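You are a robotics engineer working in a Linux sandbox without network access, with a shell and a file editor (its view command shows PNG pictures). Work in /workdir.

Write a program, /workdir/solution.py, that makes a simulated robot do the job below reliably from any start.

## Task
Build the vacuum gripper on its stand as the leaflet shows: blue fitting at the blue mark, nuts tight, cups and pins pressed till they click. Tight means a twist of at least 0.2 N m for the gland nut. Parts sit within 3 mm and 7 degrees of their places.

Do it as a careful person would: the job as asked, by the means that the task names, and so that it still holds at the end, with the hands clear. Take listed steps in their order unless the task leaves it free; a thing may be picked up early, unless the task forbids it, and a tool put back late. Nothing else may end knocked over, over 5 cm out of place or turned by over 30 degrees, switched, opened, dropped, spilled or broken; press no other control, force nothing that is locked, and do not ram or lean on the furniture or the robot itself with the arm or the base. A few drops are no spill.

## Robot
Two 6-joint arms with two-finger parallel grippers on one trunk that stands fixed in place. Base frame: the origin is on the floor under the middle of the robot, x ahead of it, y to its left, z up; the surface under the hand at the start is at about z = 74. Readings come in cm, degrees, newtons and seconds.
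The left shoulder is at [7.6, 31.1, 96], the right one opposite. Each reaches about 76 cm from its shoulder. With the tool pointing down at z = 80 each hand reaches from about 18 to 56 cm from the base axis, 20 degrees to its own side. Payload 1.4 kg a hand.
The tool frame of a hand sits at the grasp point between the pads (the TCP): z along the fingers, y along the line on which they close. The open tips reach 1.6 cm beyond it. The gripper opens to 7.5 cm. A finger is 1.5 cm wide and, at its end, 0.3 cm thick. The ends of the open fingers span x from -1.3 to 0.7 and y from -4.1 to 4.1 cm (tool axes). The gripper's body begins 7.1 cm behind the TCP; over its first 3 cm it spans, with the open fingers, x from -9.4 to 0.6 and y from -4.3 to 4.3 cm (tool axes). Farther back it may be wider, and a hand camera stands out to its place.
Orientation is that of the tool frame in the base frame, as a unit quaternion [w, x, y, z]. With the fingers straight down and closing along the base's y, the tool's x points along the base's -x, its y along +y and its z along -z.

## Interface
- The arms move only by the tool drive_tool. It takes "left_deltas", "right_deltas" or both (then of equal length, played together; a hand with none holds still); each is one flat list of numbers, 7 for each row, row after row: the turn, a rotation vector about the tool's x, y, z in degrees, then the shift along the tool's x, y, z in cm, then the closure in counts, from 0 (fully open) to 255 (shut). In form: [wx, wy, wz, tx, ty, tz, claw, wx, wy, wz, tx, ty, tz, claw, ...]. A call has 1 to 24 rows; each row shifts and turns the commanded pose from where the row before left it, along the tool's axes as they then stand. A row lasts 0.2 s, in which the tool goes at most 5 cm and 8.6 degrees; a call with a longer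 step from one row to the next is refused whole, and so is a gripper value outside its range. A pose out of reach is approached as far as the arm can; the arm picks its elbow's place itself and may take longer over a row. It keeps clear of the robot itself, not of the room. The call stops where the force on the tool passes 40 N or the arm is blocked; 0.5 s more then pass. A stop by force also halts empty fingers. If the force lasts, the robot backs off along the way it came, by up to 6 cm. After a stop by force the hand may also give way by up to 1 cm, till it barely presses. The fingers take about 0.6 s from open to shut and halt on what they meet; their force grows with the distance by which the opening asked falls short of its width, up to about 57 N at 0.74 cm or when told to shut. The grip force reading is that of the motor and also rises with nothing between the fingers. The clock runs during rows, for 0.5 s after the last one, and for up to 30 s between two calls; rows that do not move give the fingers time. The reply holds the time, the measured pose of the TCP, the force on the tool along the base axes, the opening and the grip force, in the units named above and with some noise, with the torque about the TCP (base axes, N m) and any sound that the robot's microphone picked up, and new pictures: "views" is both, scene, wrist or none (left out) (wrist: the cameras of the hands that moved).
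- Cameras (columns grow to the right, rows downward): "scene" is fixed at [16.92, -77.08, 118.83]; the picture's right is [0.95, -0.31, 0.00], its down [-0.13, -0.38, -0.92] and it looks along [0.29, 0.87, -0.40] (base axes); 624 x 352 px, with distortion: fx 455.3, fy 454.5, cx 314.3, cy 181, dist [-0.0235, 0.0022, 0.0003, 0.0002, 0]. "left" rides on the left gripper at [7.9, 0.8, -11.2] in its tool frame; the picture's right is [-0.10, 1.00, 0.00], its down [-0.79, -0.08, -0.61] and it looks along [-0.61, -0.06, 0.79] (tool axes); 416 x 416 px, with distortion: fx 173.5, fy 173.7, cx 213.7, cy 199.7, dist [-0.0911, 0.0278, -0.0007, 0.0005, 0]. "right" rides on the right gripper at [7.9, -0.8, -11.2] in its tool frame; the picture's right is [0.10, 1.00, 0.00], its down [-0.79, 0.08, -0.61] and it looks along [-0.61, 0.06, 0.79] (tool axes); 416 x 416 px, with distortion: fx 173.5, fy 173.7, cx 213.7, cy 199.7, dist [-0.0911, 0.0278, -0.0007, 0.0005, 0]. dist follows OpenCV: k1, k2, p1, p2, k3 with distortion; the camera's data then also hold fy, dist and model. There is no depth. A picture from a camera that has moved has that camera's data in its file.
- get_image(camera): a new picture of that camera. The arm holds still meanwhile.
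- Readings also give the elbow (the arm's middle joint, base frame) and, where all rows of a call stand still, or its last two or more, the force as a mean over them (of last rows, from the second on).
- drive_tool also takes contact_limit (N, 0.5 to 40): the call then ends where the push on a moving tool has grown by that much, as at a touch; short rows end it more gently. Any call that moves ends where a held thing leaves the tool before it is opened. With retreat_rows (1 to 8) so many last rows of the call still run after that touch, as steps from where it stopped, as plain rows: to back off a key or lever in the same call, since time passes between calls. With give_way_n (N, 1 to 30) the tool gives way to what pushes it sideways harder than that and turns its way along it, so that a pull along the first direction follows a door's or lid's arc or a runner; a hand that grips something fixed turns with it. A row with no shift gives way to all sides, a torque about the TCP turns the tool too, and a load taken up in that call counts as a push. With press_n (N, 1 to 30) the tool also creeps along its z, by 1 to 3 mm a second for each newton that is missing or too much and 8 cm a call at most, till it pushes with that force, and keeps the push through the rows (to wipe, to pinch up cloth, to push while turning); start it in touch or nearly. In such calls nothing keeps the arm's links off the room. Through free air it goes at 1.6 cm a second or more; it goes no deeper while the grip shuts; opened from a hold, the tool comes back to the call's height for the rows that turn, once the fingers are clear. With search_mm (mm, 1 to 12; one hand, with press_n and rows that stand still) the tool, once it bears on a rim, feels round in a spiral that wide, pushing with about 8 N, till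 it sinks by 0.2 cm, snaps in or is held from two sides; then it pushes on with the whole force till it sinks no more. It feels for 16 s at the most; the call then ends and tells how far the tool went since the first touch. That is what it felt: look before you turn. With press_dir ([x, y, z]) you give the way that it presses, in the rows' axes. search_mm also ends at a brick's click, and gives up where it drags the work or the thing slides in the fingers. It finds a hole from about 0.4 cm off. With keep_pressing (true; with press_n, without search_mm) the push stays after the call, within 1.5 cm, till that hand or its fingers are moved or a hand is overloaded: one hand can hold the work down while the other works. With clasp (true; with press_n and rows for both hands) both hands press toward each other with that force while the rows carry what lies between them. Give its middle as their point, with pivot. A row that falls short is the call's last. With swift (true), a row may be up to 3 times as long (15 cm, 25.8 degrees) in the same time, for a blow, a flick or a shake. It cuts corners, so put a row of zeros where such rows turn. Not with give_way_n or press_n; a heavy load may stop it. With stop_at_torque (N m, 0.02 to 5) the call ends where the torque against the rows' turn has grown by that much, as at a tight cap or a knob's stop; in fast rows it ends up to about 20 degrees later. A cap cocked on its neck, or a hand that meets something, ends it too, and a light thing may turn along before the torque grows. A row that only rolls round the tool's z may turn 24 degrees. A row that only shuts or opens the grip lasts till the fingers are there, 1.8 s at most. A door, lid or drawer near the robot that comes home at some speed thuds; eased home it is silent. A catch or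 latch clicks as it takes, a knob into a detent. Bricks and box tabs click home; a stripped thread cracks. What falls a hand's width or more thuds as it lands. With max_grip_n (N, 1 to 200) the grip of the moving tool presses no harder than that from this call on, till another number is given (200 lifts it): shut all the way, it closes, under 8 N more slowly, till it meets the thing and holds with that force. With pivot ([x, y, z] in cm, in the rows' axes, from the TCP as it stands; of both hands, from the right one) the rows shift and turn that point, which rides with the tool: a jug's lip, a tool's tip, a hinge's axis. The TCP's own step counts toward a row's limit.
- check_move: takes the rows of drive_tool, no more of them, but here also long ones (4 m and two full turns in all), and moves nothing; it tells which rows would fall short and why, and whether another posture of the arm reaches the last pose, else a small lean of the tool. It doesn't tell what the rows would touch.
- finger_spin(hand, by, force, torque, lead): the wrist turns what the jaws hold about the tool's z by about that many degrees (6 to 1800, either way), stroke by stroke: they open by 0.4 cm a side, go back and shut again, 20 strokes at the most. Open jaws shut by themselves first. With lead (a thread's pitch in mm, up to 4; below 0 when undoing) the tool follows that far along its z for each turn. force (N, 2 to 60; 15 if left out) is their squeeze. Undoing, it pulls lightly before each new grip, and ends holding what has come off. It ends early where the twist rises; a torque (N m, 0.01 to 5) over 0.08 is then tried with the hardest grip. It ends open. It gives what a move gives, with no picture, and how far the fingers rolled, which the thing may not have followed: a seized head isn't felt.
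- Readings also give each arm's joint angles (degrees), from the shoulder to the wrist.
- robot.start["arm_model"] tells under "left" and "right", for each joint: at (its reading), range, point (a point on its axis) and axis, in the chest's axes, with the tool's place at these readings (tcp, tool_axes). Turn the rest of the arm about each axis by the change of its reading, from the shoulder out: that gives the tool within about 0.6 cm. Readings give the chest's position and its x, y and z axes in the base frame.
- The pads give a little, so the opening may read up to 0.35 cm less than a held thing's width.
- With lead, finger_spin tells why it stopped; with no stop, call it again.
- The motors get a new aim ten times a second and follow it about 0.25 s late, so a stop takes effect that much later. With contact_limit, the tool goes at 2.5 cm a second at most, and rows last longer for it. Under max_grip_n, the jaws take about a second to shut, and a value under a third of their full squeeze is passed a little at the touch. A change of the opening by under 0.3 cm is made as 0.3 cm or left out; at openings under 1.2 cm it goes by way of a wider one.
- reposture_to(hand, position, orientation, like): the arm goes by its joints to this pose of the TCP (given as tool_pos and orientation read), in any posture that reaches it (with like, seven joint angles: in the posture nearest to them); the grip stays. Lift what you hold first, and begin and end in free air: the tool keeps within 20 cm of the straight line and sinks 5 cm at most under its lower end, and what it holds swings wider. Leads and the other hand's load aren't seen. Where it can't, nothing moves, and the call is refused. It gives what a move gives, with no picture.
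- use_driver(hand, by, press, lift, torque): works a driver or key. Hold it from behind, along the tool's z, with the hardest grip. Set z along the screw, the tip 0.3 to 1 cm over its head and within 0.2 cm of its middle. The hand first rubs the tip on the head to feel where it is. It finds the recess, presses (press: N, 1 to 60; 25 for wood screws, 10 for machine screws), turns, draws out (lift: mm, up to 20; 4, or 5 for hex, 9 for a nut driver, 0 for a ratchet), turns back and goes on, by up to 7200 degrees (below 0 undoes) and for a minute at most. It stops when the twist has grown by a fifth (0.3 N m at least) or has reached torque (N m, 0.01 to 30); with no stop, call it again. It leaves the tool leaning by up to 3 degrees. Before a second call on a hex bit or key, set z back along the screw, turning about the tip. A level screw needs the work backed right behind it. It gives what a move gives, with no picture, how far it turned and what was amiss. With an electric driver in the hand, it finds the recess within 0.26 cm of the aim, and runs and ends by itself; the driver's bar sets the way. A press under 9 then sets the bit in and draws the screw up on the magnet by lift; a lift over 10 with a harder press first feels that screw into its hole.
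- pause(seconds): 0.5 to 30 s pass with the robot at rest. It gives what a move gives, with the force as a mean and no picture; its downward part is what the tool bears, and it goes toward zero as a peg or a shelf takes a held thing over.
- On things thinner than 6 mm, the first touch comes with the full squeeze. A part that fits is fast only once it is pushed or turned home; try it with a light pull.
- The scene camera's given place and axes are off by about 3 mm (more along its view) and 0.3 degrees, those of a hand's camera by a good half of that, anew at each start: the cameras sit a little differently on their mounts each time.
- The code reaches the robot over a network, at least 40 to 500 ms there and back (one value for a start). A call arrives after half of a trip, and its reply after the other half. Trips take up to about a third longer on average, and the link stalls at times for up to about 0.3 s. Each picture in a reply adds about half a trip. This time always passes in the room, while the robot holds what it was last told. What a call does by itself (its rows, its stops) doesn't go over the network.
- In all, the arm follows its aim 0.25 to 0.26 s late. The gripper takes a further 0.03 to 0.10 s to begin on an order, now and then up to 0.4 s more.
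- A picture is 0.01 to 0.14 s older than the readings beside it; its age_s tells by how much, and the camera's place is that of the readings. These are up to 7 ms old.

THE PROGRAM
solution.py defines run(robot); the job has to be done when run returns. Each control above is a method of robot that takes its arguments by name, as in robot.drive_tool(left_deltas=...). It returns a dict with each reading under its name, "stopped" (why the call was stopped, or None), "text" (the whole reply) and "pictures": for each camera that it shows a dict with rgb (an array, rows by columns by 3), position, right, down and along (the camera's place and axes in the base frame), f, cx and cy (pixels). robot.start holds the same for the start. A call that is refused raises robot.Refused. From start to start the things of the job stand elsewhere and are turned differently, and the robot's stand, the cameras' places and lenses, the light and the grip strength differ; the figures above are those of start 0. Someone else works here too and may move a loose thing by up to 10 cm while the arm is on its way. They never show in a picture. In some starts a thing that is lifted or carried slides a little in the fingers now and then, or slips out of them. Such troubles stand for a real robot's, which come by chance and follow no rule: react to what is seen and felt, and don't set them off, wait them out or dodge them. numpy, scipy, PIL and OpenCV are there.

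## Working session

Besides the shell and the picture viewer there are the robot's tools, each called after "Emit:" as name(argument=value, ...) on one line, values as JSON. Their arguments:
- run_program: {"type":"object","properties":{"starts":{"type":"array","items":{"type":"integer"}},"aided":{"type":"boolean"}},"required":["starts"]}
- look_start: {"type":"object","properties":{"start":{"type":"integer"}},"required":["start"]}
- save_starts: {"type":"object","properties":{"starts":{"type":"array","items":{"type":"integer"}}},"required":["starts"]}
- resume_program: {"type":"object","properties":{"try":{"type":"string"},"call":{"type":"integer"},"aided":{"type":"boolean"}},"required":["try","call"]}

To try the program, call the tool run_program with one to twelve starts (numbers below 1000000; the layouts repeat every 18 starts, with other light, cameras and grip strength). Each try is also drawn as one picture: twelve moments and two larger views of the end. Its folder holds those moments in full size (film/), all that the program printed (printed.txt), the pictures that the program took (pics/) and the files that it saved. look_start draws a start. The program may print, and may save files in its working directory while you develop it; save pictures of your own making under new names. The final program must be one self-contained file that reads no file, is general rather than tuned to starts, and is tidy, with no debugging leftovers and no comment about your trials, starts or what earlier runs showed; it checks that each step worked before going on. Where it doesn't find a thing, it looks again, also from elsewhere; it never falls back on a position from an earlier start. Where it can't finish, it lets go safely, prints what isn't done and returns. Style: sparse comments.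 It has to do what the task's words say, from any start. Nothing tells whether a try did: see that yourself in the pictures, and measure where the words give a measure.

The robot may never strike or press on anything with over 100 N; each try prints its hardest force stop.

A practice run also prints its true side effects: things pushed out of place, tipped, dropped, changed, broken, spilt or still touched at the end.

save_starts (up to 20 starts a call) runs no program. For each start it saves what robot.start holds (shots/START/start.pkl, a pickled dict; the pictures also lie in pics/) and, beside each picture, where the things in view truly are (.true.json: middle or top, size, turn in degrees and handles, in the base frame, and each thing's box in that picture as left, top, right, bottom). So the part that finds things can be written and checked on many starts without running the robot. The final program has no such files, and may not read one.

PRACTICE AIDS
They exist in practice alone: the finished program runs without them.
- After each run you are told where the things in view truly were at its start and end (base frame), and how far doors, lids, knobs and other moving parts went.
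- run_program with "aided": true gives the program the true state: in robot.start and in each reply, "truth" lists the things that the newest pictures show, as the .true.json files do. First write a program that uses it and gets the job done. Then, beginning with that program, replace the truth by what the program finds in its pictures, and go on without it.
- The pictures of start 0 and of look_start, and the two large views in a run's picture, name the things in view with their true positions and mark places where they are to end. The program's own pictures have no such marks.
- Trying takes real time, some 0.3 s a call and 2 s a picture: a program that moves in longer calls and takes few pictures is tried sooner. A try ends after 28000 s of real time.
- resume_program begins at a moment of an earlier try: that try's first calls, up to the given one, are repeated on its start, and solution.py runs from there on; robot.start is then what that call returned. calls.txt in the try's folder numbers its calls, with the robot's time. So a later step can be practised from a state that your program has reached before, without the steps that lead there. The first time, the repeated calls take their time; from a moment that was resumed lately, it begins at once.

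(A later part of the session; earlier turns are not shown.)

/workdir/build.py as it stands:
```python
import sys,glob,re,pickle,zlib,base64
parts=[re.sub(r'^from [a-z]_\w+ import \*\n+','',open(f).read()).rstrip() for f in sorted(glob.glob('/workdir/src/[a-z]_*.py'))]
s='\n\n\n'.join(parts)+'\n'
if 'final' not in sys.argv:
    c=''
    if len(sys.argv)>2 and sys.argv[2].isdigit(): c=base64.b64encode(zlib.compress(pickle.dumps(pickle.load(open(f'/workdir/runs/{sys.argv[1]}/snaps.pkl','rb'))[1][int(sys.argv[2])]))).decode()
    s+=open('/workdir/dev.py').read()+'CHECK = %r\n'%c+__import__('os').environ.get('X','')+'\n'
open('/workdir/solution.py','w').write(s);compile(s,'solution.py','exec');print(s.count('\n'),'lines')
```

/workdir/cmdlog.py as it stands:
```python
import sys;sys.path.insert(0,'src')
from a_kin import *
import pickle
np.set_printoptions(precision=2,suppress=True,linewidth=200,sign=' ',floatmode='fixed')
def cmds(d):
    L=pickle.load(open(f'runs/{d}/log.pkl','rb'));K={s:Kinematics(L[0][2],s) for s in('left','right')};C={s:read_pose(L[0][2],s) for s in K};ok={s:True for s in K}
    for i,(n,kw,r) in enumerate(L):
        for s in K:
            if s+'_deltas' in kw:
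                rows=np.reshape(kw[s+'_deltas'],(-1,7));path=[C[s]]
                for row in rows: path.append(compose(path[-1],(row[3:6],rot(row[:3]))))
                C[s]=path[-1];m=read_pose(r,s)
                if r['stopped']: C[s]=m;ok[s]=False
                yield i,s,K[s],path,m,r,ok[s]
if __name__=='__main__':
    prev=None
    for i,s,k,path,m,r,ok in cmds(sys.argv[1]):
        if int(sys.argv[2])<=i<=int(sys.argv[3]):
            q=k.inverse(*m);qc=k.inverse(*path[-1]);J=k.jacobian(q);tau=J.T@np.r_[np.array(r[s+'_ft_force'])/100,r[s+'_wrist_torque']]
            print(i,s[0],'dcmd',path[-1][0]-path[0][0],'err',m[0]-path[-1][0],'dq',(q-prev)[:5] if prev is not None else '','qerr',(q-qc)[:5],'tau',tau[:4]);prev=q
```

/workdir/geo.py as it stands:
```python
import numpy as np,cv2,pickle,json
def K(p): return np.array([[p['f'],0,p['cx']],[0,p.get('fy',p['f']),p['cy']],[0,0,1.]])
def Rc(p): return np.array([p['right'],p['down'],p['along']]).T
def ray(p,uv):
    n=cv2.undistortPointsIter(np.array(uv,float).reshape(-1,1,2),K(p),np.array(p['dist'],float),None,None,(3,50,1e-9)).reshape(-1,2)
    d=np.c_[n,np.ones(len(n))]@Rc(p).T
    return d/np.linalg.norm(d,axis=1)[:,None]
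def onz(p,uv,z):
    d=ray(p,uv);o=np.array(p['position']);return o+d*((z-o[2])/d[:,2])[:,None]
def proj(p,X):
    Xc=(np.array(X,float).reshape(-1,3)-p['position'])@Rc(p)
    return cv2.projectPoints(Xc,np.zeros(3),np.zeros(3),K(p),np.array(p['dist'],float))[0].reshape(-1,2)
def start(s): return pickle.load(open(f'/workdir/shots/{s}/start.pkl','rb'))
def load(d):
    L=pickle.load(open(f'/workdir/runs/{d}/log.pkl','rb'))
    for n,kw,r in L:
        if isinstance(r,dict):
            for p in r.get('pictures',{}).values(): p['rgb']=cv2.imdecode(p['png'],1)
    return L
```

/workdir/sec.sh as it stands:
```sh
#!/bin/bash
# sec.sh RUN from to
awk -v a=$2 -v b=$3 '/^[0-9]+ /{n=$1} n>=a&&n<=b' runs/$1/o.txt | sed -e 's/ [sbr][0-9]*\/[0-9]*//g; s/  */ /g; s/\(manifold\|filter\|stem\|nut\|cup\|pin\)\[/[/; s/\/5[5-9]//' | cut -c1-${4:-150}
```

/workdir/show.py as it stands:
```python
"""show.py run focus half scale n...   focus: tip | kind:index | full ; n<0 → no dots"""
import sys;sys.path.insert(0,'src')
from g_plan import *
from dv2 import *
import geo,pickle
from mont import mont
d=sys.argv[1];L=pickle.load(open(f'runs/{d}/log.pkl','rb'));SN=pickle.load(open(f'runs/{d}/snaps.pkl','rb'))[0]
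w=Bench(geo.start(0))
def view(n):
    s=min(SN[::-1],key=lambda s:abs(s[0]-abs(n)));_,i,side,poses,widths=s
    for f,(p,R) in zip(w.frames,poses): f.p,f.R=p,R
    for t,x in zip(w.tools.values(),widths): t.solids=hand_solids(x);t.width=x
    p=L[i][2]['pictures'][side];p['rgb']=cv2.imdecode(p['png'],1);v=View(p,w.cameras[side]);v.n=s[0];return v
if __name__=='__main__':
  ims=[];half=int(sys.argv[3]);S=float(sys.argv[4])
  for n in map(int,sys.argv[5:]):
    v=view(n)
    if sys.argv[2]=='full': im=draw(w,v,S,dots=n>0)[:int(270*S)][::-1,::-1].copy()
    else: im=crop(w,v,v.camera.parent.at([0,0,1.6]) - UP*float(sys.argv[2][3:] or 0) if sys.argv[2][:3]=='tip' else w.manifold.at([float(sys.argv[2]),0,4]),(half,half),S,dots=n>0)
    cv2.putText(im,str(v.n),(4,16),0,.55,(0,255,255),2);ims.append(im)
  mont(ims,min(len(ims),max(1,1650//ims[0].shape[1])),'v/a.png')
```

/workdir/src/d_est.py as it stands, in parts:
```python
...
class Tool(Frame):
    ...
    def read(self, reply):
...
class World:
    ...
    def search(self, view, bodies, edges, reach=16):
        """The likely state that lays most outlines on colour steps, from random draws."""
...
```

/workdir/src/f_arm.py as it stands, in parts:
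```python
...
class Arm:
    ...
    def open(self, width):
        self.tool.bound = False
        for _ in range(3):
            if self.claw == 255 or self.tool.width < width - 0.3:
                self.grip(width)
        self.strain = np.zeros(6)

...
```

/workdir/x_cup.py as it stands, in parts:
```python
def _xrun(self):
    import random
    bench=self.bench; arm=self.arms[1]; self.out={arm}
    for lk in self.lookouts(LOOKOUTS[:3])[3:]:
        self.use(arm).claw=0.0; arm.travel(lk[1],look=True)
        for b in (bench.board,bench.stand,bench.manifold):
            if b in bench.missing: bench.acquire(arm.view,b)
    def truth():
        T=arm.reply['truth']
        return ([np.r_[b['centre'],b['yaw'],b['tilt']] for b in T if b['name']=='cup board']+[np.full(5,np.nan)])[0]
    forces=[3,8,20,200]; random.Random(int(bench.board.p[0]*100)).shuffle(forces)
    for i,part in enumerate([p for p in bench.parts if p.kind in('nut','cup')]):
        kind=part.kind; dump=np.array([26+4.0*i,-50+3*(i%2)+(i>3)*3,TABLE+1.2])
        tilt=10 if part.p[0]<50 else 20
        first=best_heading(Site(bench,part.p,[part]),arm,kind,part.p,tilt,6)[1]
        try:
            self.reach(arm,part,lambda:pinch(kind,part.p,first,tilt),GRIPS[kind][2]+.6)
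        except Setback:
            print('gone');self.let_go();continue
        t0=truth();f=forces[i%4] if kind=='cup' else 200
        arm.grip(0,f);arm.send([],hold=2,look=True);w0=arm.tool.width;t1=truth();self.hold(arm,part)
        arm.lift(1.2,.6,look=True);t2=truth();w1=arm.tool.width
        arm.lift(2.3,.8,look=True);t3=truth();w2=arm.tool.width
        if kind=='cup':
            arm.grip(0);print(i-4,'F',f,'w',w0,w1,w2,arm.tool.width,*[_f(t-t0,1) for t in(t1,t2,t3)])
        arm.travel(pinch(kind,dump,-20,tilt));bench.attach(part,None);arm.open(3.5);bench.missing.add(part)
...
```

```bash
cd /workdir; cat > cup2.py <<'E'
import pickle,sys,numpy as np,re
np.set_printoptions(precision=1,suppress=True)
for d in sys.argv[1:]:
    L=pickle.load(open(f'runs/{d}/log.pkl','rb'));O=open(f'runs/{d}/o.txt').read().split('\n');B={}
    for a,b in zip(O,O[1:]):
        m=re.search(r' b(\d+)/',b)
        if a[:1].isdigit() and m: B[int(a.split()[0])]=m[1]
    out=[]
    for i,(n,kw,r) in enumerate(L[:-4]):
        if 'max_grip_n' in kw and .8<r['right_gripper_width']<1.6 and L[i+1][2]['pictures']:
            C=lambda j:np.array([t['centre'] for t in L[j][2]['truth'] if t['name']=='suction cup' and np.linalg.norm(np.array(t['centre'])[:2]-r['right_tool_pos'][:2])>3 and t['centre'][2]>75.3]).reshape(-1,3)
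            c0=C(i-3)
            ds=[max([np.linalg.norm(c0-c,axis=1).min() for c in C(j)[:1]]+[0]) if len(c0) else np.nan for j in (i+1,i+2,i+3)]
            out.append('F%d %s b%s w%.2f'%(kw['max_grip_n'],np.array(ds),','.join(B.get(j,'') for j in (i+1,i+2,i+3)),L[i+3][2]['right_gripper_width']))
    print(d[9:],' | '.join(out))
E
python cup2.py 018_start49; sed -i 's/forces=\[3,8,20,200\]/forces=[2,5,10,200]/; s/arm.grip(0);print(i-4.*/arm.grip(0)/' x_cup.py;  X="$(cat x_cup.py)" python build.py
```

```text
49 F20 [0.1 0.1 0.1] b85,94,96 w1.23 | F200 [0.1 0.6 0.4] b92,2,69 w1.30 | F8 [nan nan nan] b66,71,74 w1.36 | F3 [nan nan nan] b81,71,78 w1.40
1593 lines
```

Emit:
run_program(starts=[40,47,51,52], aided=true)

```text
start 40: the program ran to its end; ended at 26 s after 13 calls; force stops 0; side effects: none; picture: runs/019_start40/film.png
truly, at the start (base frame, cm): gripper manifold middle [23.7, 8.6, 75.5], turned 85.0 degrees; bronze filter middle [22.4, 36.5, 76.4], turned -91.0 degrees; cup stem middle [31.4, 36.4, 77.3], turned -91.0 degrees; bronze filter middle [22.4, 32.5, 76.4], turned -91.0 degrees; cup stem middle [31.4, 32.4, 77.3], turned -91.0 degrees; bronze filter middle [22.3, 28.5, 76.4], turned -91.0 degrees; cup stem middle [31.3, 28.4, 77.3], turned -91.0 degrees; bronze filter middle [22.3, 24.5, 76.4], turned -91.0 degrees; cup stem middle [31.3, 24.4, 77.3], turned -91.0 degrees; gland nut middle [40.1, -13.6, 75.5], turned -97.0 degrees; suction cup middle [45.8, -14.3, 75.8], turned -97.0 degrees; gland nut middle [39.5, -18.3, 75.5], turned -97.0 degrees; suction cup middle [45.2, -19.1, 75.8], turned -97.0 degrees; gland nut middle [38.9, -23.1, 75.5], turned -97.0 degrees; suction cup middle [44.6, -23.8, 75.8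], turned -97.0 degrees; gland nut middle [38.3, -27.9, 75.5], turned -97.0 degrees
truly, at the end (base frame, cm): gripper manifold middle [23.7, 8.6, 75.5], turned 85.0 degrees; bronze filter middle [22.4, 36.5, 76.4], turned -91.0 degrees; cup stem middle [31.4, 36.4, 77.3], turned -91.0 degrees; bronze filter middle [22.4, 32.5, 76.4], turned -91.0 degrees; cup stem middle [31.4, 32.4, 77.3], turned -91.0 degrees; bronze filter middle [22.3, 28.5, 76.4], turned -91.0 degrees; cup stem middle [31.3, 28.4, 77.3], turned -91.0 degrees; bronze filter middle [22.3, 24.5, 76.4], turned -91.0 degrees; cup stem middle [31.3, 24.4, 77.3], turned -91.0 degrees; gland nut middle [39.9, -14.1, 75.5], turned -100.0 degrees; suction cup middle [45.8, -14.3, 75.8], turned -97.0 degrees; gland nut middle [39.5, -18.3, 75.5], turned -97.0 degrees; suction cup middle [45.2, -19.1, 75.8], turned -97.0 degrees; gland nut middle [38.9, -23.1, 75.5], turned -97.0 degrees; suction cup middle [44.6, -23.8, 75.8], turned -97.0 degrees; gland nut middle [38.3, -27.9, 75.5], turned -97.0 degrees
Traceback (most recent call last):
  File "solution.py", line 1556, in run
    try: _run(rec)
         ~~~~^^^^^
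  File "solution.py", line 1479, in run
    Job(robot).run()
    ~~~~~~~~~~~~~~^^
  File "solution.py", line 1592, in _xrun
    arm.travel(pinch(kind,dump,-20,tilt));bench.attach(part,None);arm.open(3.5);bench.missing.add(part)
    ~~~~~~~~~~^^^^^^^^^^^^^^^^^^^^^^^^^^^
  File "solution.py", line 1019, in travel
    return self.drive(rise[1:] + across + fall[::-1], hold=1, **options)
           ~~~~~~~~~~^^^^^^^^^^^^^^^^^^^^^^^^^^^^^^^^^^^^^^^^^^^^^^^^^^^
  File "solution.py", line 965, in drive
    stopped = self.send(path, **options)
  File "solution.py", line 945, in send
    raise Setback(f'a {body.kind} slipped out of the fingers')
<run_path>.Setback: a nut slipped out of the fingers

start 47: the program ran to its end; ended at 90 s after 42 calls; force stops 0; side effects: none; picture: runs/019_start47/film.png
truly, at the start (base frame, cm): gripper manifold middle [29.3, 17.0, 75.5], turned -70.0 degrees; bronze filter middle [49.4, 28.5, 76.4], turned -119.0 degrees; cup stem middle [57.3, 24.1, 77.3], turned -119.0 degrees; bronze filter middle [47.5, 25.0, 76.4], turned -119.0 degrees; cup stem middle [55.4, 20.6, 77.3], turned -119.0 degrees; bronze filter middle [45.6, 21.5, 76.4], turned -119.0 degrees; cup stem middle [53.4, 17.1, 77.3], turned -119.0 degrees; bronze filter middle [43.6, 18.0, 76.4], turned -119.0 degrees; cup stem middle [51.5, 13.6, 77.3], turned -119.0 degrees; gland nut middle [32.2, -20.0, 75.5], turned -71.0 degrees; suction cup middle [37.7, -18.1, 75.8], turned -71.0 degrees; gland nut middle [33.7, -24.5, 75.5], turned -71.0 degrees; suction cup middle [39.2, -22.6, 75.8], turned -71.0 degrees; gland nut middle [35.3, -29.0, 75.5], turned -71.0 degrees; suction cup middle [40.8, -27.2, 75.8], turned -71.0 degrees; gland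 nut middle [36.8, -33.6, 75.5], turned -71.0 degrees
truly, at the end (base frame, cm): gripper manifold middle [29.3, 17.0, 75.5], turned -70.0 degrees; bronze filter middle [49.4, 28.5, 76.4], turned -119.0 degrees; cup stem middle [57.3, 24.1, 77.3], turned -119.0 degrees; bronze filter middle [47.5, 25.0, 76.4], turned -119.0 degrees; cup stem middle [55.4, 20.6, 77.3], turned -119.0 degrees; bronze filter middle [45.6, 21.5, 76.4], turned -119.0 degrees; cup stem middle [53.4, 17.1, 77.3], turned -119.0 degrees; bronze filter middle [43.6, 18.0, 76.4], turned -119.0 degrees; cup stem middle [51.5, 13.6, 77.3], turned -119.0 degrees; gland nut middle [26.6, -50.2, 74.7], turned -100.0 degrees; suction cup middle [37.7, -18.1, 75.8], turned -71.0 degrees; gland nut middle [30.4, -47.0, 74.7], turned -102.0 degrees; suction cup middle [39.2, -22.6, 75.8], turned -71.0 degrees; gland nut middle [34.7, -50.3, 74.7], turned -86.0 degrees; suction cup middle [40.8, -27.2, 75.8], turned -71.0 degrees; gland nut middle [37.0, -33.3, 75.5], turned -13.0 degrees
Traceback (most recent call last):
  File "solution.py", line 1556, in run
    try: _run(rec)
         ~~~~^^^^^
  File "solution.py", line 1479, in run
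    Job(robot).run()
    ~~~~~~~~~~~~~~^^
  File "solution.py", line 1589, in _xrun
    arm.lift(2.3,.8,look=True);t3=truth();w2=arm.tool.width
    ~~~~~~~~^^^^^^^^^^^^^^^^^^
  File "solution.py", line 1001, in lift
    return self.move(raised(self.tool.pose, height), stride, **options)
           ~~~~~~~~~^^^^^^^^^^^^^^^^^^^^^^^^^^^^^^^^^^^^^^^^^^^^^^^^^^^
  File "solution.py", line 998, in move
    return self.follow(between(self.tool.pose, pose, stride, 6), **options)
           ~~~~~~~~~~~^^^^^^^^^^^^^^^^^^^^^^^^^^^^^^^^^^^^^^^^^^^^^^^^^^^^^
  File "solution.py", line 995, in follow
    return self.drive([self.joints(pose) for pose in poses], **options)
           ~~~~~~~~~~^^^^^^^^^^^^^^^^^^^^^^^^^^^^^^^^^^^^^^^^^^^^^^^^^^
  File "solution.py", line 965, in drive
    stopped = self.send(path, **options)
  File "solution.py", line 945, in send
    raise Setback(f'a {body.kind} slipped out of the fingers')
<run_path>.Setback: a nut slipped out of the fingers

start 51: the program ran to its end; ended at 164 s after 71 calls; force stops 0; side effects: none; picture: runs/019_start51/film.png
truly, at the start (base frame, cm): gripper manifold middle [60.6, 12.3, 75.5], turned 93.0 degrees; bronze filter middle [40.4, 46.6, 76.4], turned -98.0 degrees; cup stem middle [49.3, 45.4, 77.3], turned -98.0 degrees; bronze filter middle [39.9, 42.7, 76.4], turned -98.0 degrees; cup stem middle [48.8, 41.5, 77.3], turned -98.0 degrees; cup stem middle [48.3, 37.5, 77.3], turned -98.0 degrees; cup stem middle [47.7, 33.5, 77.3], turned -98.0 degrees; gland nut middle [35.4, -6.8, 75.5], turned -62.0 degrees; suction cup middle [40.5, -4.1, 75.8], turned -62.0 degrees; gland nut middle [37.7, -11.0, 75.5], turned -62.0 degrees; suction cup middle [42.8, -8.3, 75.8], turned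 -62.0 degrees; gland nut middle [39.9, -15.3, 75.5], turned -62.0 degrees; suction cup middle [45.0, -12.6, 75.8], turned -62.0 degrees; gland nut middle [42.1, -19.5, 75.5], turned -62.0 degrees; suction cup middle [47.3, -16.8, 75.8], turned -62.0 degrees; centring pin middle [44.3, 42.1, 77.1], turned -98.0 degrees
truly, at the end (base frame, cm): gripper manifold middle [60.6, 12.3, 75.5], turned 93.0 degrees; bronze filter middle [40.4, 46.6, 76.4], turned -98.0 degrees; cup stem middle [49.3, 45.4, 77.3], turned -98.0 degrees; bronze filter middle [39.9, 42.7, 76.4], turned -98.0 degrees; cup stem middle [48.8, 41.5, 77.3], turned -98.0 degrees; cup stem middle [48.3, 37.5, 77.3], turned -98.0 degrees; cup stem middle [47.7, 33.5, 77.3], turned -98.0 degrees; gland nut middle [24.0, -49.8, 74.7], turned -104.0 degrees; suction cup middle [39.9, -47.0, 75.0], turned -103.0 degrees; gland nut middle [27.5, -46.7, 74.7], turned -92.0 degrees; suction cup middle [44.0, -44.0, 75.0], turned -93.0 degrees; gland nut middle [32.0, -50.3, 74.7], turned -92.0 degrees; suction cup middle [39.9, -15.0, 75.5], turned -67.0 degrees; suction cup middle [42.4, -19.6, 75.5], turned -62.0 degrees; centring pin middle [44.3, 42.1, 77.1], turned -98.0 degrees; centring pin middle [43.8, 38.1, 77.1], turned -98.0 degrees
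gone
gone

start 52: the program ran to its end; ended at 146 s after 70 calls; force stops 0; side effects: none; picture: runs/019_start52/film.png
truly, at the start (base frame, cm): gripper manifold middle [40.9, 8.8, 75.5], turned -101.0 degrees; bronze filter middle [43.7, 45.3, 76.4], turned -74.0 degrees; cup stem middle [52.4, 47.8, 77.3], turned -74.0 degrees; bronze filter middle [44.8, 41.4, 76.4], turned -74.0 degrees; cup stem middle [53.5, 44.0, 77.3], turned -74.0 degrees; bronze filter middle [46.0, 37.6, 76.4], turned -74.0 degrees; cup stem middle [54.6, 40.1, 77.3], turned -74.0 degrees; cup stem middle [55.7, 36.3, 77.3], turned -74.0 degrees; gland nut middle [36.3, -9.1, 75.5], turned -85.0 degrees; suction cup middle [42.0, -8.6, 75.8], turned -85.0 degrees; gland nut middle [36.7, -13.9, 75.5], turned -85.0 degrees; suction cup middle [42.4, -13.4, 75.8], turned -85.0 degrees; gland nut middle [37.1, -18.6, 75.5], turned -85.0 degrees; suction cup middle [42.9, -18.1, 75.8], turned -85.0 degrees; gland nut middle [37.5, -23.4, 75.5], turned -85.0 degrees; suction cup middle [43.3, -22.9, 75.8], turned -85.0 degrees
truly, at the end (base frame, cm): gripper manifold middle [40.9, 8.8, 75.5], turned -101.0 degrees; cup stem middle [52.4, 47.8, 77.3], turned -74.0 degrees; cup stem middle [53.5, 44.0, 77.3], turned -74.0 degrees; cup stem middle [54.6, 40.1, 77.3], turned -74.0 degrees; cup stem middle [55.7, 36.3, 77.3], turned -74.0 degrees; gland nut middle [26.2, -50.2, 74.7], turned -123.0 degrees; suction cup middle [41.7, -47.3, 75.0], turned -117.0 degrees; gland nut middle [29.7, -47.2, 74.7], turned -115.0 degrees; suction cup middle [46.0, -44.2, 75.0], turned -118.0 degrees; gland nut middle [33.5, -50.3, 74.7], turned -116.0 degrees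; suction cup middle [44.6, -21.3, 75.8], turned -174.0 degrees; gland nut middle [37.9, -47.2, 74.7], turned -115.0 degrees; suction cup middle [42.5, -21.9, 75.5], turned -144.0 degrees; centring pin middle [49.2, 42.7, 77.1], turned -74.0 degrees; centring pin middle [50.3, 38.9, 77.1], turned -74.0 degrees; cup board middle [39.8, -16.0, 74.7], turned -87.0 degrees
gone
gone
```

```bash
cd /workdir; python cup2.py $(cd runs; ls -d 019_*)
```

```text
40 
47 
51 F10 [0.  0.1 0.1] b93,94,96 w1.30 | F200 [0.  0.8 5.6] b93,2,40 w1.32
52 F2 [0.1 0.  0. ] b98,97,96 w1.40 | F200 [0.1 1.  0.9] b97,0,31 w1.33
```

```bash
cd /workdir; ./sec.sh 019_start40 8 13 200; ./sec.sh 019_start47 38 42 200; ./sec.sh 016_start52 295 298 200;  ./sec.sh 016_start42 300 305 200; python show.py 019_start40 tip 70 3 6 11 12; cp v/a.png v/b.png;  python show.py 019_start47 tip 70 3 36 40 41; python -c "
import cv2,numpy as np
cv2.imwrite('v/a.png',np.vstack([cv2.imread('v/b.png'),cv2.imread('v/a.png')]))"
```

```text
8 r 3r [41.50 -12.93 76.89] F[0 -1 3] T0.05 w4.10/0 
9 r 2r [41.50 -12.93 76.85] F[3 1 4] T0.08 w2.57/52 
10 r 2r [41.50 -12.93 76.85] F[3 2 4] T0.06 w2.57/52 
 look [.02 .01 -.01]
11 r 3r [541.50 -13.04 1.87][.6 .1] F[1 0 -4] T0.07 w2.57/52 ~[.6 -1.6 .0]y-97 t1
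 look [-.01 .05 -.00] [541.48 -12.98 1.86][.7 -.0]91/38
12 r 3r [541.52 -12.95 4.16][.6 -.0] F[0 0 -3] T0.03 w2.67/0 ~[.7 -1.6 -1.3]y-99 t8
 look [.03 .01 .02] [541.55 -12.94 4.18][.5 -.1]7/38
13 r 23r [541.42 -13.01 4.48][.8 .1] F[-1 0 -0] T-0.03 w0.00/30 stopped in row 1 (right hand): the held thing left the tool; the commanded pose is now the measured one 
Traceback (most recent call last):
 File "solution.py", line 1556, in run
 try: _run(rec)
 ~~~~^^^^^
 File "solution.py", line 1479, in run
 Job(robot).run()
 ~~~~~~~~~~~~~~^^
 File "solution.py", line 1592, in _xrun
 arm.travel(pinch(kind,dump,-20,tilt));bench.attach(part,None);arm.open(3.5);bench.missing.add(part)
 ~~~~~~~~~~^^^^^^^^^^^^^^^^^^^^^^^^^^^
 File "solution.py", line 1019, in travel
 return self.drive(rise[1:] + across + fall[::-1], hold=1, **options)
 ~~~~~~~~~~^^^^^^^^^^^^^^^^^^^^^^^^^^^^^^^^^^^^^^^^^^^^^^^^^^^
 File "solution.py", line 965, in drive
 stopped = self.send(path, **options)
 File "solution.py", line 945, in send
 raise Setback(f'a {body.kind} slipped out of the fingers')
<run_path>.Setback: a nut slipped out of the fingers

END 38s
38 r 3r [35.77 -33.46 76.82] F[0 -0 3] T-0.03 w4.06/0 ~[.5 .8 -1.3]y-86 t0
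39 r 2r [35.79 -33.46 76.80] F[-3 -0 3] T-0.09 w2.56/54 ~[.5 .8 -1.3]y-86 t0
40 r 2r [35.80 -33.46 76.80] F[-4 -1 4] T-0.06 w2.56/54 ~[.5 .8 -1.3]y-86 t0
 look [.01 -.05 .00] [64.75 -19.15 1.32][.7 .3]0/0 !nut[26.6 -50.2 74.7]y-100 t0 [30.4 -47.0 74.7]y-102 t0 [34.7 -50.3 74.7]y-86 t0
41 r 3r [50.08 -11.61 1.89][-.2 .4] F[0 -1 -4] T0.00 w2.56/53 ~[.1 .8 .0]y-71 t0
 look [-.02 -.01 -.03] [50.08 -11.62 1.88][-.2 .6]84/38 !nut[26.6 -50.2 74.7]y-100 t0 [30.4 -47.0 74.7]y-102 t0 [34.7 -50.3 74.7]y-86 t0
42 r 3r [50.12 -11.59 4.09][-.1 .8] F[-0 -0 -0] T-0.01 w0.00/36 stopped in row 3 (right hand): the held thing left the tool; the commanded pose is now the measured one ~[-.2 1.1 -3.3]y-13 t0
Traceback (most recent call last):
 File "solution.py", line 1556, in run
 try: _run(rec)
 ~~~~^^^^^
 File "solution.py", line 1479, in run
 Job(robot).run()
 ~~~~~~~~~~~~~~^^
 File "solution.py", line 1589, in _xrun
 arm.lift(2.3,.8,look=True);t3=truth();w2=arm.tool.width
 ~~~~~~~~^^^^^^^^^^^^^^^^^^
 File "solution.py", line 1001, in lift
 return self.move(raised(self.tool.pose, height), stride, **options)
 ~~~~~~~~~^^^^^^^^^^^^^^^^^^^^^^^^^^^^^^^^^^^^^^^^^^^^^^^^^^^
 File "solution.py", line 998, in move
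 return self.follow(between(self.tool.pose, pose, stride, 6), **options)
 ~~~~~~~~~~~^^^^^^^^^^^^^^^^^^^^^^^^^^^^^^^^^^^^^^^^^^^^^^^^^^^^^
 File "solution.py", line 995, in follow
 return self.drive([self.joints(pose) for pose in poses], **options)
 ~~~~~~~~~~^^^^^^^^^^^^^^^^^^^^^^^^^^^^^^^^^^^^^^^^^^^^^^^^^^
 File "solution.py", line 965, in drive
 stopped = self.send(path, **options)
 File "solution.py", line 945, in send
 raise Setback(f'a {body.kind} slipped out of the fingers')
<run_path>.Setback: a nut slipped out of the fingers

END 132s
295 r 3r [36.56 -23.72 76.75] F[-0 1 3] T-0.06 w4.10/0 ~[-.1 .2 -.0]y-43 t0
296 r 2r [36.62 -23.64 76.76] F[-0 1 3] T-0.04 w2.52 ~[-.1 .2 -.0]y-43 t0
297 r 5r [36.09 -14.57 1.48][-.6 -.1] F[1 1 0] T0.01 w0.00/32 stopped in row 5 (right hand): the held thing left the tool; the commanded pose is now the measured one ~[-.3 .4 -3.5]y-76 t0
!! take Setback a nut slipped out of the fingers @297
>> let_go @297 781s
298 r 8r [36.53 -23.68 87.55] F[0 0 -5] T-0.02 w0.00/32 
>> fit nut 9.23 @298 783s
>> scout right . @298 783s
300 r 3r [46.84 -36.06 76.79] F[-4 1 2] T0.01 w4.12/0 ~[.2 .5 -.0]y-75 t0
301 r 2r [46.86 -36.11 76.78] F[-1 0 4] T0.05 w2.53/54 ~[.2 .5 -.0]y-75 t0
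302 r 5r [33.87 -4.03 1.58][.0 -.5] F[1 0 -4] T-0.04 w2.65/0 ~[-.0 .2 -.7]y-95 t1
 look [-.01 .13 -.05] [33.73 -4.08 1.48][.1 -.4]94/40
303 r 15r [33.73 -4.14 1.81][.1 -.1] F[0 -1 -0] T0.00 w0.00/29 stopped in row 1 (right hand): the held thing left the tool; the commanded pose is now the measured one ~[.1 .2 -3.7]y-86 t0
!! fit Setback a nut slipped out of the fingers @303
>> let_go @303 909s
304 r 7r [46.92 -35.93 87.40] F[1 -0 -4] T-0.04 w0.00/28 
>> fit nut 9.23 @304 911s
>> scout right . @304 911s
305 r 8r [41.95 -39.26 88.19] F[6 -1 -1] T-0.07 w7.46/0 
 look [-.06 .07 -.05] [-6.05 -551.05 -12.85][.0 -1.1]0/0 !nut[47.6 -36.1 75.5]y-86 t0
>> take right nut . @305 914s
```

View /workdir/v/a.png

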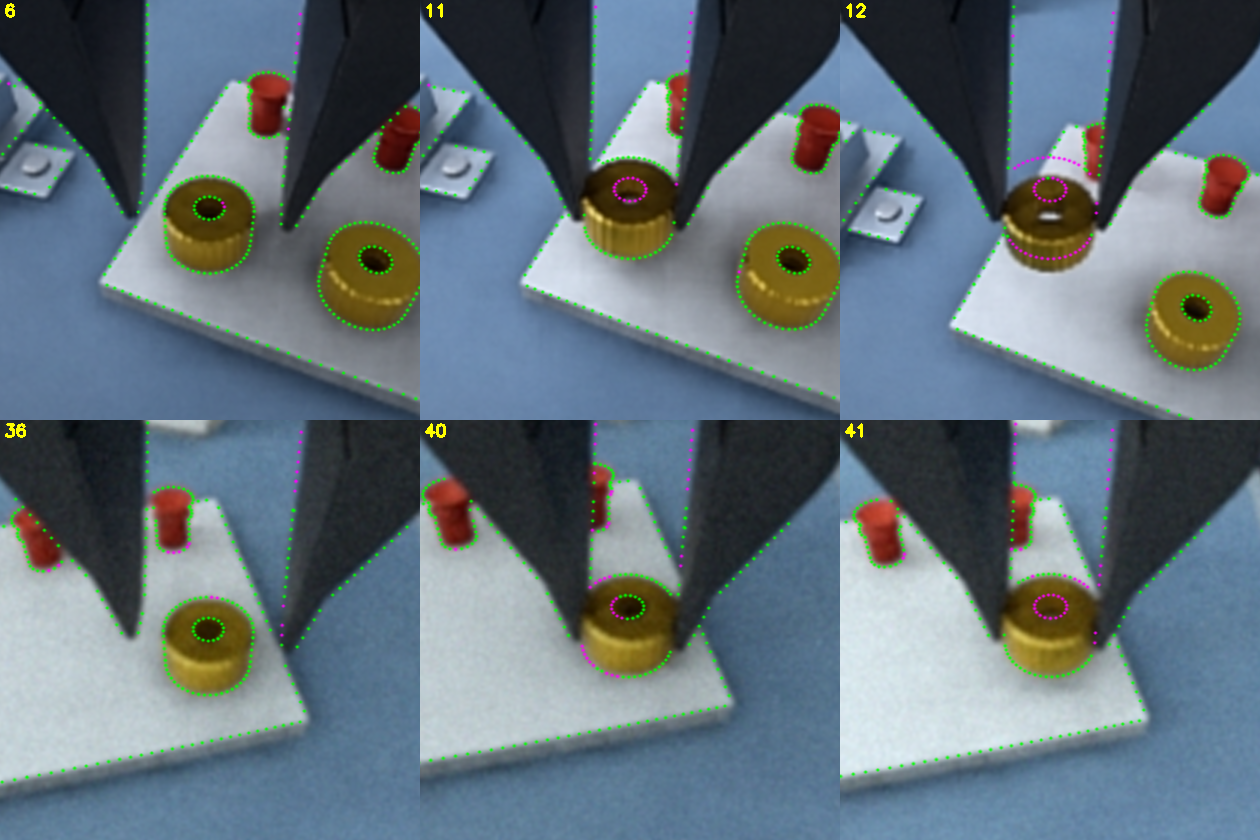

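```bash
cd /workdir; cat > pecks.py <<'E'
"""last line of each feed in a range"""
import sys,re
L=open(f'runs/{sys.argv[1]}/o.txt').read().split('\n');a,b=map(int,sys.argv[2:4])
idx=[i for i,l in enumerate(L) if l.startswith(('>> ','!!'))]
for i,j in zip(idx,idx[1:]):
    if L[i].startswith('>> feed') and a<=int(re.search(r'@(\d+)',L[i])[1])<=b:
        R=[(l,m) for l,m in zip(L[i+1:j],L[i+2:j+1]) if l[0].isdigit() and re.search(r'[a-z]\[',l)]
        k=next((k for k,(l,m) in enumerate(R) if float(re.search(r'F\[\S+ \S+ (\S+)\]',l)[1])>6),len(R)-1)
        P=lambda l:re.search(r'[a-z](\[.*?\]\[.*?\])',l)[1]
        l,m=R[k]
        print(l.split()[0],P(R[k-1][0]).split('][')[0]+']',P(l),re.search(r'F\[.*?\]',l)[0],*(['L',re.search(r'[a-z](\[\S+ \S+ \S+\]\[.*?\]\d+/\d+)',m)[1],*re.findall(r' [ms]\d+/\d+',m)] if 'look' in m else []),*re.findall(r' t\d+$',l))
E
grep '>> fit stem' runs/016_start45/o.txt; python pecks.py 016_start45 140 290; python pecks.py 016_start48 0 240
```

```text
>> fit stem -9.23 @94 311s
>> fit stem -3.08 @111 365s
>> fit stem 3.08 @127 406s
>> fit stem 9.23 @143 447s
>> fit stem 9.23 @295 856s
>> fit stem 9.23 @299 871s
157 [9.30 .06 3.25] [9.36 .14 3.11][-.1 .1] F[1 0 8] L [9.25 .15 3.20][.3 .8]79/6  s98/73  m87/103  t6
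168 [9.31 .03 3.06] [9.37 .21 3.15][-.5 -.1] F[-1 1 13] L [9.35 .13 3.15][-.5 -.1]72/6  s97/73  m86/104  t9
176 [9.25 .04 3.17] [9.31 .12 3.15][-.5 .2] F[1 -0 12] L [9.27 .06 3.14][-.3 .5]70/6  s97/73  m85/103  t9
183 [9.18 -.02 3.46] [9.33 .06 3.17][-.4 .7] F[-1 1 8] L [9.27 .03 3.13][-.2 .9]57/7  s97/73  m85/103  t10
195 [9.10 -.11 2.70] [9.15 -.10 2.48][-.9 .1] F[-2 0 7] L [9.15 -.13 2.41][-.9 .2]72/3  s96/77  m81/96  t11
206 [9.16 -.12 2.50] [9.16 -.05 2.39][-1.5 -.5] F[-4 4 11] L [9.16 -.12 2.36][-1.5 -.4]64/3  s97/76  m81/95  t12
218 [9.19 -.16 2.47] [9.26 -.15 2.40][-.5 -.7] F[-3 4 10] L [9.17 -.10 2.36][-.5 -.8]61/3  s97/76  m82/96  t11
227 [9.18 -.15 2.45] [9.20 -.06 2.37][-.9 -1.3] F[-1 -1 13] L [9.18 -.12 2.32][-.8 -1.3]52/3  s95/76  m83/93  t12
237 [9.14 -.12 2.46] [9.18 -.08 2.37][-1.0 -1.2] F[-3 2 11] L [9.17 -.13 2.37][-.9 -1.1]47/3  s96/76  m85/94  t12
247 [9.14 -.10 2.54] [9.17 -.06 2.40][-1.4 -1.6] F[-2 2 11] L [9.17 -.12 2.41][-1.3 -1.5]47/3  s97/76  m83/94  t12
257 [9.10 -.14 2.55] [9.15 -.12 2.40][-1.1 -1.2] F[-5 4 10] L [9.17 -.13 2.39][-1.1 -1.2]61/3  s97/76  m85/95  t12
265 [9.42 .36 3.14] [9.52 .52 3.18][-1.3 -2.1] F[-4 2 13] L [9.47 .49 3.16][-1.2 -2.1]74/7  s97/72  m80/105  t13
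274 [9.21 -.10 2.61] [9.24 -.05 2.43][-1.1 -.8] F[-1 2 8] L [9.21 -.03 2.40][-1.0 -.8]64/4  s97/76  m79/95  t12
285 [9.13 -.10 2.60] [9.17 -.03 2.42][-1.6 -1.6] F[-1 1 9] L [9.20 -.06 2.38][-1.6 -1.6]47/3  s97/77  m82/94  t13
26 [-.06 .03 2.68] [.02 .13 2.78][6.1 -.7 .2] F[6 -5 7] L [.02 .03 2.75][5.9 -.6 .3]81/238  s98/85  m81/238  t7
41 [-.01 .13 2.93] [.04 .12 2.69][6.8 -.7 -.1] F[-4 3 8] L [-.00 .04 2.77][6.6 -.6 -.0]79/238  s98/85  m79/238  t7
52 [-.03 .16 3.02] [-.00 .15 2.97][7.0 -.6 -.3] F[2 -4 7] L [-.01 .11 3.03][6.9 -.6 -.4]43/239  s97/85  m43/239  t8
66 [-.27 -.01 3.20] [-.22 .02 3.13][7.9 .2 .4] F[6 -6 7] L [-.31 .00 3.13][7.9 .4 .5]62/239  s97/87  m62/239  t9
78 [.03 .09 2.91] [.08 .13 2.89][7.6 .0 -.0] F[-1 0 8] L [.09 .06 2.93][7.5 .1 .0]77/240  s97/85  m77/240  t8
95 [.03 -.01 2.68] [.06 .09 2.75][7.0 -.1 .4] F[5 -3 12] L [.04 .04 2.79][6.9 -.0 .3]81/239  s97/85  m81/239  t7
107 [.15 -.03 2.75] [.15 .01 2.74][7.2 .5 .4] F[6 -5 8] L [.12 .03 2.82][7.2 .5 .4]68/238  s97/85  m68/238  t8
121 [-.01 .03 2.76] [-.00 .11 2.75][8.0 -.5 .4] F[-1 0 8] L [-.06 .06 2.80][7.9 -.3 .3]83/240  s98/85  m83/240  t8
133 [.13 .05 2.86] [.18 .05 2.79][7.6 .1 .3] F[3 -1 7] L [.13 .04 2.81][7.6 .1 .3]77/240  s97/85  m77/240  t8
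144 [-.21 .07 3.09] [-.16 .17 3.13][7.5 .2 -.1] F[0 -2 10] L [-.25 .09 3.13][7.3 .4 -.2]59/240  s97/86  m59/240  t8
153 [.14 .04 2.84] [.22 .11 2.98][7.9 .8 -.3] F[3 -3 11] L [.13 .06 2.98][7.7 .8 -.2]83/241  s97/85  m83/241  t8
164 [.05 .14 2.93] [.10 .14 2.89][8.2 -.8 -.3] F[-0 -1 9] L [.09 .06 2.92][8.0 -.6 -.2]67/240  s97/84  m67/240  t9
175 [.04 .06 2.86] [.13 .10 2.75][6.9 -.8 -.2] F[-7 6 8] L [.09 .04 2.76][6.7 -.8 -.1]78/241  s98/84  m78/241  t7
187 [-.34 .08 3.14] [-.30 .11 3.11][6.8 .5 .5] F[2 -1 10] L [-.33 .01 3.13][6.7 .8 .4]70/240  s97/85  m70/240  t7
213 [-.17 -.07 3.11] [-.18 -.01 3.06][1.1 1.2 .4] F[-6 -4 7] L [-.05 .03 3.05][1.1 1.2 .1]48/277  s90/78  m48/277  t2
224 [-.16 .10 3.21] [-.18 .19 3.08][.9 1.4 -.2] F[-2 -1 7] L [-.21 .10 3.09][.7 1.5 -.2]46/278  s91/77  m46/278  t2
236 [.09 .09 2.78] [.08 .06 2.71][1.1 .4 -.1] F[1 -2 5] L [.18 .09 2.70][1.1 .3 -.2]65/277  s91/80  m65/277  t0
```

```bash
cd /workdir; ./sec.sh 016_start45 144 160 130; python show.py 016_start45 tip 50 4 149 150 157 265; python - <<'E'
import glob,re,collections
T=collections.defaultdict(list)
for d in glob.glob('runs/01[56]_*'):
    L=open(d+'/o.txt').read().split('\n')
    for i,l in enumerate(L):
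        if l.startswith('>> feed') and not any(x.startswith('>> feed') for x in L[max(0,i-9):i]) and any(x.startswith('>> take') for x in L[i-18:i]):
            m=re.search(r' t(\d+)$',L[i-2])
            if m: T[l.split()[3]].append(int(m[1]))
for k,v in T.items(): print(k,sorted(collections.Counter(v).items()))
E
```

```text
144 l 15r [32.56 28.48 82.52] F[0 1 2] T0.07 w2.76/0 ~[.6 2.1 -.0]y-142 t0
 look [.07 .02 .02] m69/35 [3.08 -.01 1.86][-.2 -.2]63/8
145 l 4r [32.18 28.14 79.49] F[0 1 4] T-0.07 w2.76/0 ~[.6 2.1 .0]y-142 t0
 look [-.02 -.02 -.02] m58/31 [3.07 -.01 1.87][-.2 -.2]66/9
146 l 3r [32.48 28.20 78.84] F[-1 -0 3] T-0.05 w2.76/0 ~[.6 2.1 .0]y-142 t0
147 l 3r [32.41 28.26 78.36] F[0 0 4] T-0.04 w2.76/0 ~[.6 2.1 .0]y-142 t0
148 l 2r [32.35 28.29 78.29] F[-0 -0 4] T-0.04 w0.66 ~[.6 2.1 .0]y-142 t0
149 l 5r [-19.91 -11.98 1.54][-.2 -.1] F[1 1 -4] T-0.09 w0.66 ~[.8 2.0 -.0]y-123 t0
 look [.03 -.02 -.01] m75/42 [-19.90 -11.96 1.51][.0 .0]66/7
150 l 20r [9.25 -.25 5.46][.2 -.1] F[1 -1 2] T-0.06 w0.66 ~[.8 1.8 .0]y-144 t0
 look [-.14 -.09 -.01] m89/99 [9.35 -.42 5.44][.3 .3]69/7
>> feed left stem . 1.1 0.3 . @150 470s
151 l 3r [9.24 -.08 4.36][.6 .2] F[-0 0 2] T0.06 w0.66 ~[.7 2.0 .0]y-145 t0
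152 l 3r [9.30 .07 3.72][.5 .1] F[-0 -2 2] T0.10 w0.66 ~[.6 2.0 .1]y-145 t0
 look [.08 .05 .02] m88/98 [9.26 .15 3.75][.5 -.0]57/7
153 l 3r [8.67 -.61 3.15][2.5 3.7] F[5 -3 6] T-0.01 w0.66 ~[.6 1.9 -.2]y-145 t2
154 l 3r [9.27 .14 3.32][.2 .6] F[5 -4 0] T-0.06 w0.66 ~[.6 2.0 -.2]y-145 t6
155 l 3r [9.34 .07 3.26][.2 .6] F[7 -6 -0] T-0.05 w0.66 ~[.6 2.1 -.3]y-145 t6
156 l 3r [9.30 .06 3.25][.1 .5] F[7 -6 -0] T-0.05 w0.66 ~[.6 2.1 -.3]y-145 t6
157 l 7r [9.36 .14 3.11][-.1 .1] F[1 0 8] T-0.05 w0.66 ~[.6 2.0 -.1]y-145 t6
 look [.04 .10 .08] m87/103 [9.25 .15 3.20][.3 .8]79/6
159 l 7r [9.37 .22 3.20][.2 .5] F[-4 5 12] T-0.03 w0.66 ~[.5 1.9 -.2]y-145 t6
 look [-.01 .09 -.00] m87/103 [9.29 .23 3.19][.4 .5]78/6
manifold [(1, 9), (2, 1), (3, 5), (4, 1), (6, 1)]
filter [(0, 22), (1, 30)]
stem [(0, 32), (1, 20)]
nut [(0, 17), (1, 31)]
cup [(0, 8), (1, 14), (2, 8), (3, 1), (4, 3), (5, 2), (83, 2), (84, 1), (85, 1)]
pin [(0, 5), (1, 10)]
```

View /workdir/v/a.png

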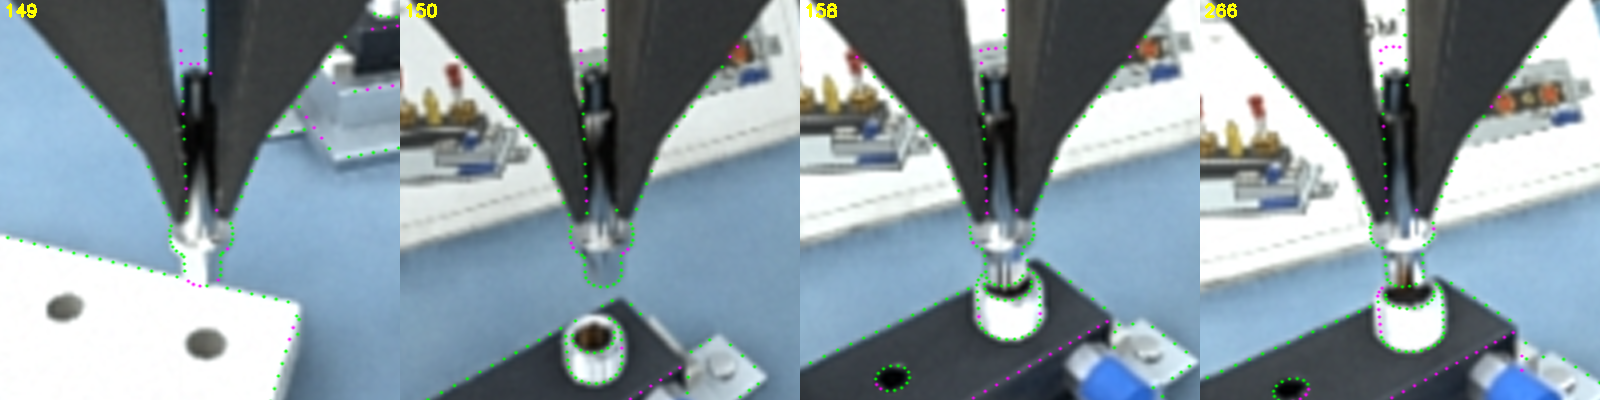

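```bash
cd /workdir; python cmdlog.py 016_start45 151 156 | cut -c1-190; python - <<'E'
import pickle,numpy as np
np.set_printoptions(precision=2,suppress=True,linewidth=200)
L=pickle.load(open('runs/016_start45/log.pkl','rb'))
for i in (152,153,154): print(np.reshape(L[i][1]['left_deltas'],(-1,7))[:,:6].ravel(),L[i][2]['clock'],L[i][2]['left_joint angles'],L[i][2]['left_wrist_torque'])
E
```

```text
151 l dcmd [ 0.31  0.08 -1.25] err [ 0.12 -0.03 -0.00] dq  qerr [ 0.05  0.62 -1.18  0.92  0.49] tau [-0.05 -0.95 -0.44  0.08]
152 l dcmd [ 0.04  0.00 -0.61] err [ 0.20 -0.10 -0.03] dq [-0.04  0.54  0.57 -1.29 -0.07] qerr [ 0.04  0.75 -1.31  0.77  0.42] tau [ 0.71 -1.18 -0.86 -0.23]
153 l dcmd [-0.09  0.23 -0.38] err [-0.31  0.16 -0.30] dq [ 0.08 -2.91  7.13 -5.84  0.24] qerr [-0.05  0.79 -1.15  1.96 -0.43] tau [-0.25 -3.43 -3.45 -1.56]
154 l dcmd [ 0.20 -0.25  0.54] err [ 0.03 -0.07 -0.56] dq [ 0.08 -1.80  3.74 -5.90  0.17] qerr [-0.09  1.15 -0.93  0.50 -0.49] tau [-0.13 -0.78 -2.06 -1.45]
155 l dcmd [-0.08  0.02 -0.05] err [ 0.01 -0.18 -0.58] dq [ 0.16  0.02  0.13 -0.14  0.05] qerr [ 0.03  1.24 -0.99  0.40 -0.44] tau [ 0.05 -0.89 -2.74 -2.00]
156 l dcmd [-0.03  0.06  0.02] err [ 0.03 -0.19 -0.60] dq [-0.06 -0.20  0.41 -0.36 -0.08] qerr [ 0.00  1.15 -0.73  0.04 -0.52] tau [ 0.17 -0.96 -2.85 -2.09]
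[-0.   -0.02 -0.02  0.07  0.02  0.19 -0.   -0.02 -0.02  0.07  0.02  0.19 -0.    0.    0.    0.09  0.01  0.18] 309.5 [39.7, 46.7, 0.0, 70.2, 38.3, 94.6, 16.3] [0.12, 0.04, 0.1]
[-0.33 -2.14 -0.36 -0.18  0.15 -0.25  0.32 -1.48 -0.34  0.16 -0.01  0.03 -0.13  0.44  0.04  0.36  0.06  0.46] 311.3 [39.8, 43.7, 0.0, 77.7, 32.2, 94.9, 16.3] [0.13, 0.17, -0.01]
[ 0.42 -1.72 -0.3  -0.38 -0.12 -0.32  0.29 -1.28 -0.26 -0.11 -0.07 -0.02 -0.    0.    0.    0.    0.    0.  ] 312.7 [39.9, 42.0, 0.0, 81.2, 26.5, 95.1, 16.4] [0.04, 0.1, -0.06]
```

```bash
cd /workdir; for s in 51 52 40; do grep '>> fit \(filter\|stem -9\)' runs/016_start$s/o.txt | cut -d' ' -f5 | tr '\n' ' '; echo; done; python pecks.py 016_start51 25 195 | cut -c1-110
```

```text
@29 @141 @157 @173 @188 
@29 @45 @61 @76 @158 
@27 @44 @111 @126 @142 
42 [-9.29 .04 3.02] [-9.25 .16 2.86][-.3 -1.0] F[-1 -0 8] L [-9.25 .11 2.80][-.4 -1.1]81/3  s96/86  m87/133  t
53 [-9.24 -.10 3.26] [-9.19 -.07 3.07][-.4 -1.2] F[6 -2 8] L [-9.28 -.13 2.98][-.3 -1.1]76/5  s96/85  m90/126 
63 [-9.24 -.10 3.02] [-9.24 .11 2.80][.0 -.9] F[5 -2 9] L [-9.24 .08 2.75][-.0 -1.0]92/3  s96/85  m88/132  t1
73 [-9.23 .08 2.74] [-9.20 .12 2.73][-.2 -1.9] F[1 1 14] L [-9.23 .08 2.73][-.2 -1.9]92/3  s96/85  m88/131  t0
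85 [-9.22 .11 2.74] [-9.18 .12 2.73][-.3 -1.9] F[2 -0 15] L [-9.22 .08 2.72][-.2 -2.0]95/3  s96/85  m87/133  t
95 [-9.31 -.12 2.99] [-9.31 -.08 2.96][-.1 -1.7] F[3 -2 14] L [-9.27 -.13 2.91][-.2 -1.7]94/3  s95/86  m91/127
103 [-9.36 -.22 2.97] [-9.30 -.22 2.89][-.2 -1.2] F[4 0 12] L [-9.33 -.22 2.90][-.2 -1.3]94/3  s96/86  m90/126
111 [-9.18 -.12 2.95] [-9.20 -.14 2.83][-.1 -.9] F[4 -0 12] L [-9.21 -.14 2.90][-.1 -1.0]95/3  s96/86  m91/127
119 [-9.19 .47 3.06] [-9.17 .46 2.95][-.2 -1.9] F[4 -1 11] L [-9.17 .41 2.92][-.1 -1.9]94/3  s96/85  m87/145  
127 [-9.27 -.26 3.07] [-9.24 -.24 2.93][-.1 -1.1] F[5 -1 12] L [-9.27 -.24 2.89][-.1 -1.2]95/3  s96/85  m90/12
137 [-9.12 .28 2.85] [-9.17 .27 2.74][-.1 -1.7] F[5 -1 11] L [-9.17 .22 2.67][-.2 -1.6]97/3  s96/85  m86/136  
153 [-3.16 .08 3.01] [-3.05 .12 2.75][-.2 -1.1] F[4 -1 9] L [-3.09 .12 2.68][-.2 -1.2]77/3  s96/94  m87/173  t
169 [3.03 .00 3.00] [3.06 .15 2.73][-.5 -.7] F[4 -2 8] L [3.06 .10 2.64][-.6 -.6]72/3  s97/95  m85/177  t0
185 [9.12 -.01 3.04] [9.20 .08 2.53][-.7 -.4] F[-6 2 4] L [9.24 .12 2.54][-.8 -.4]76/3  s98/89  m80/135  t1
201 [-9.25 .07 2.39] [-9.27 .07 1.96][-.1 -.4] F[-1 -1 4] L [-9.24 .07 1.90][-.2 -.7]79/4  s95/83  m89/128  t0
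```

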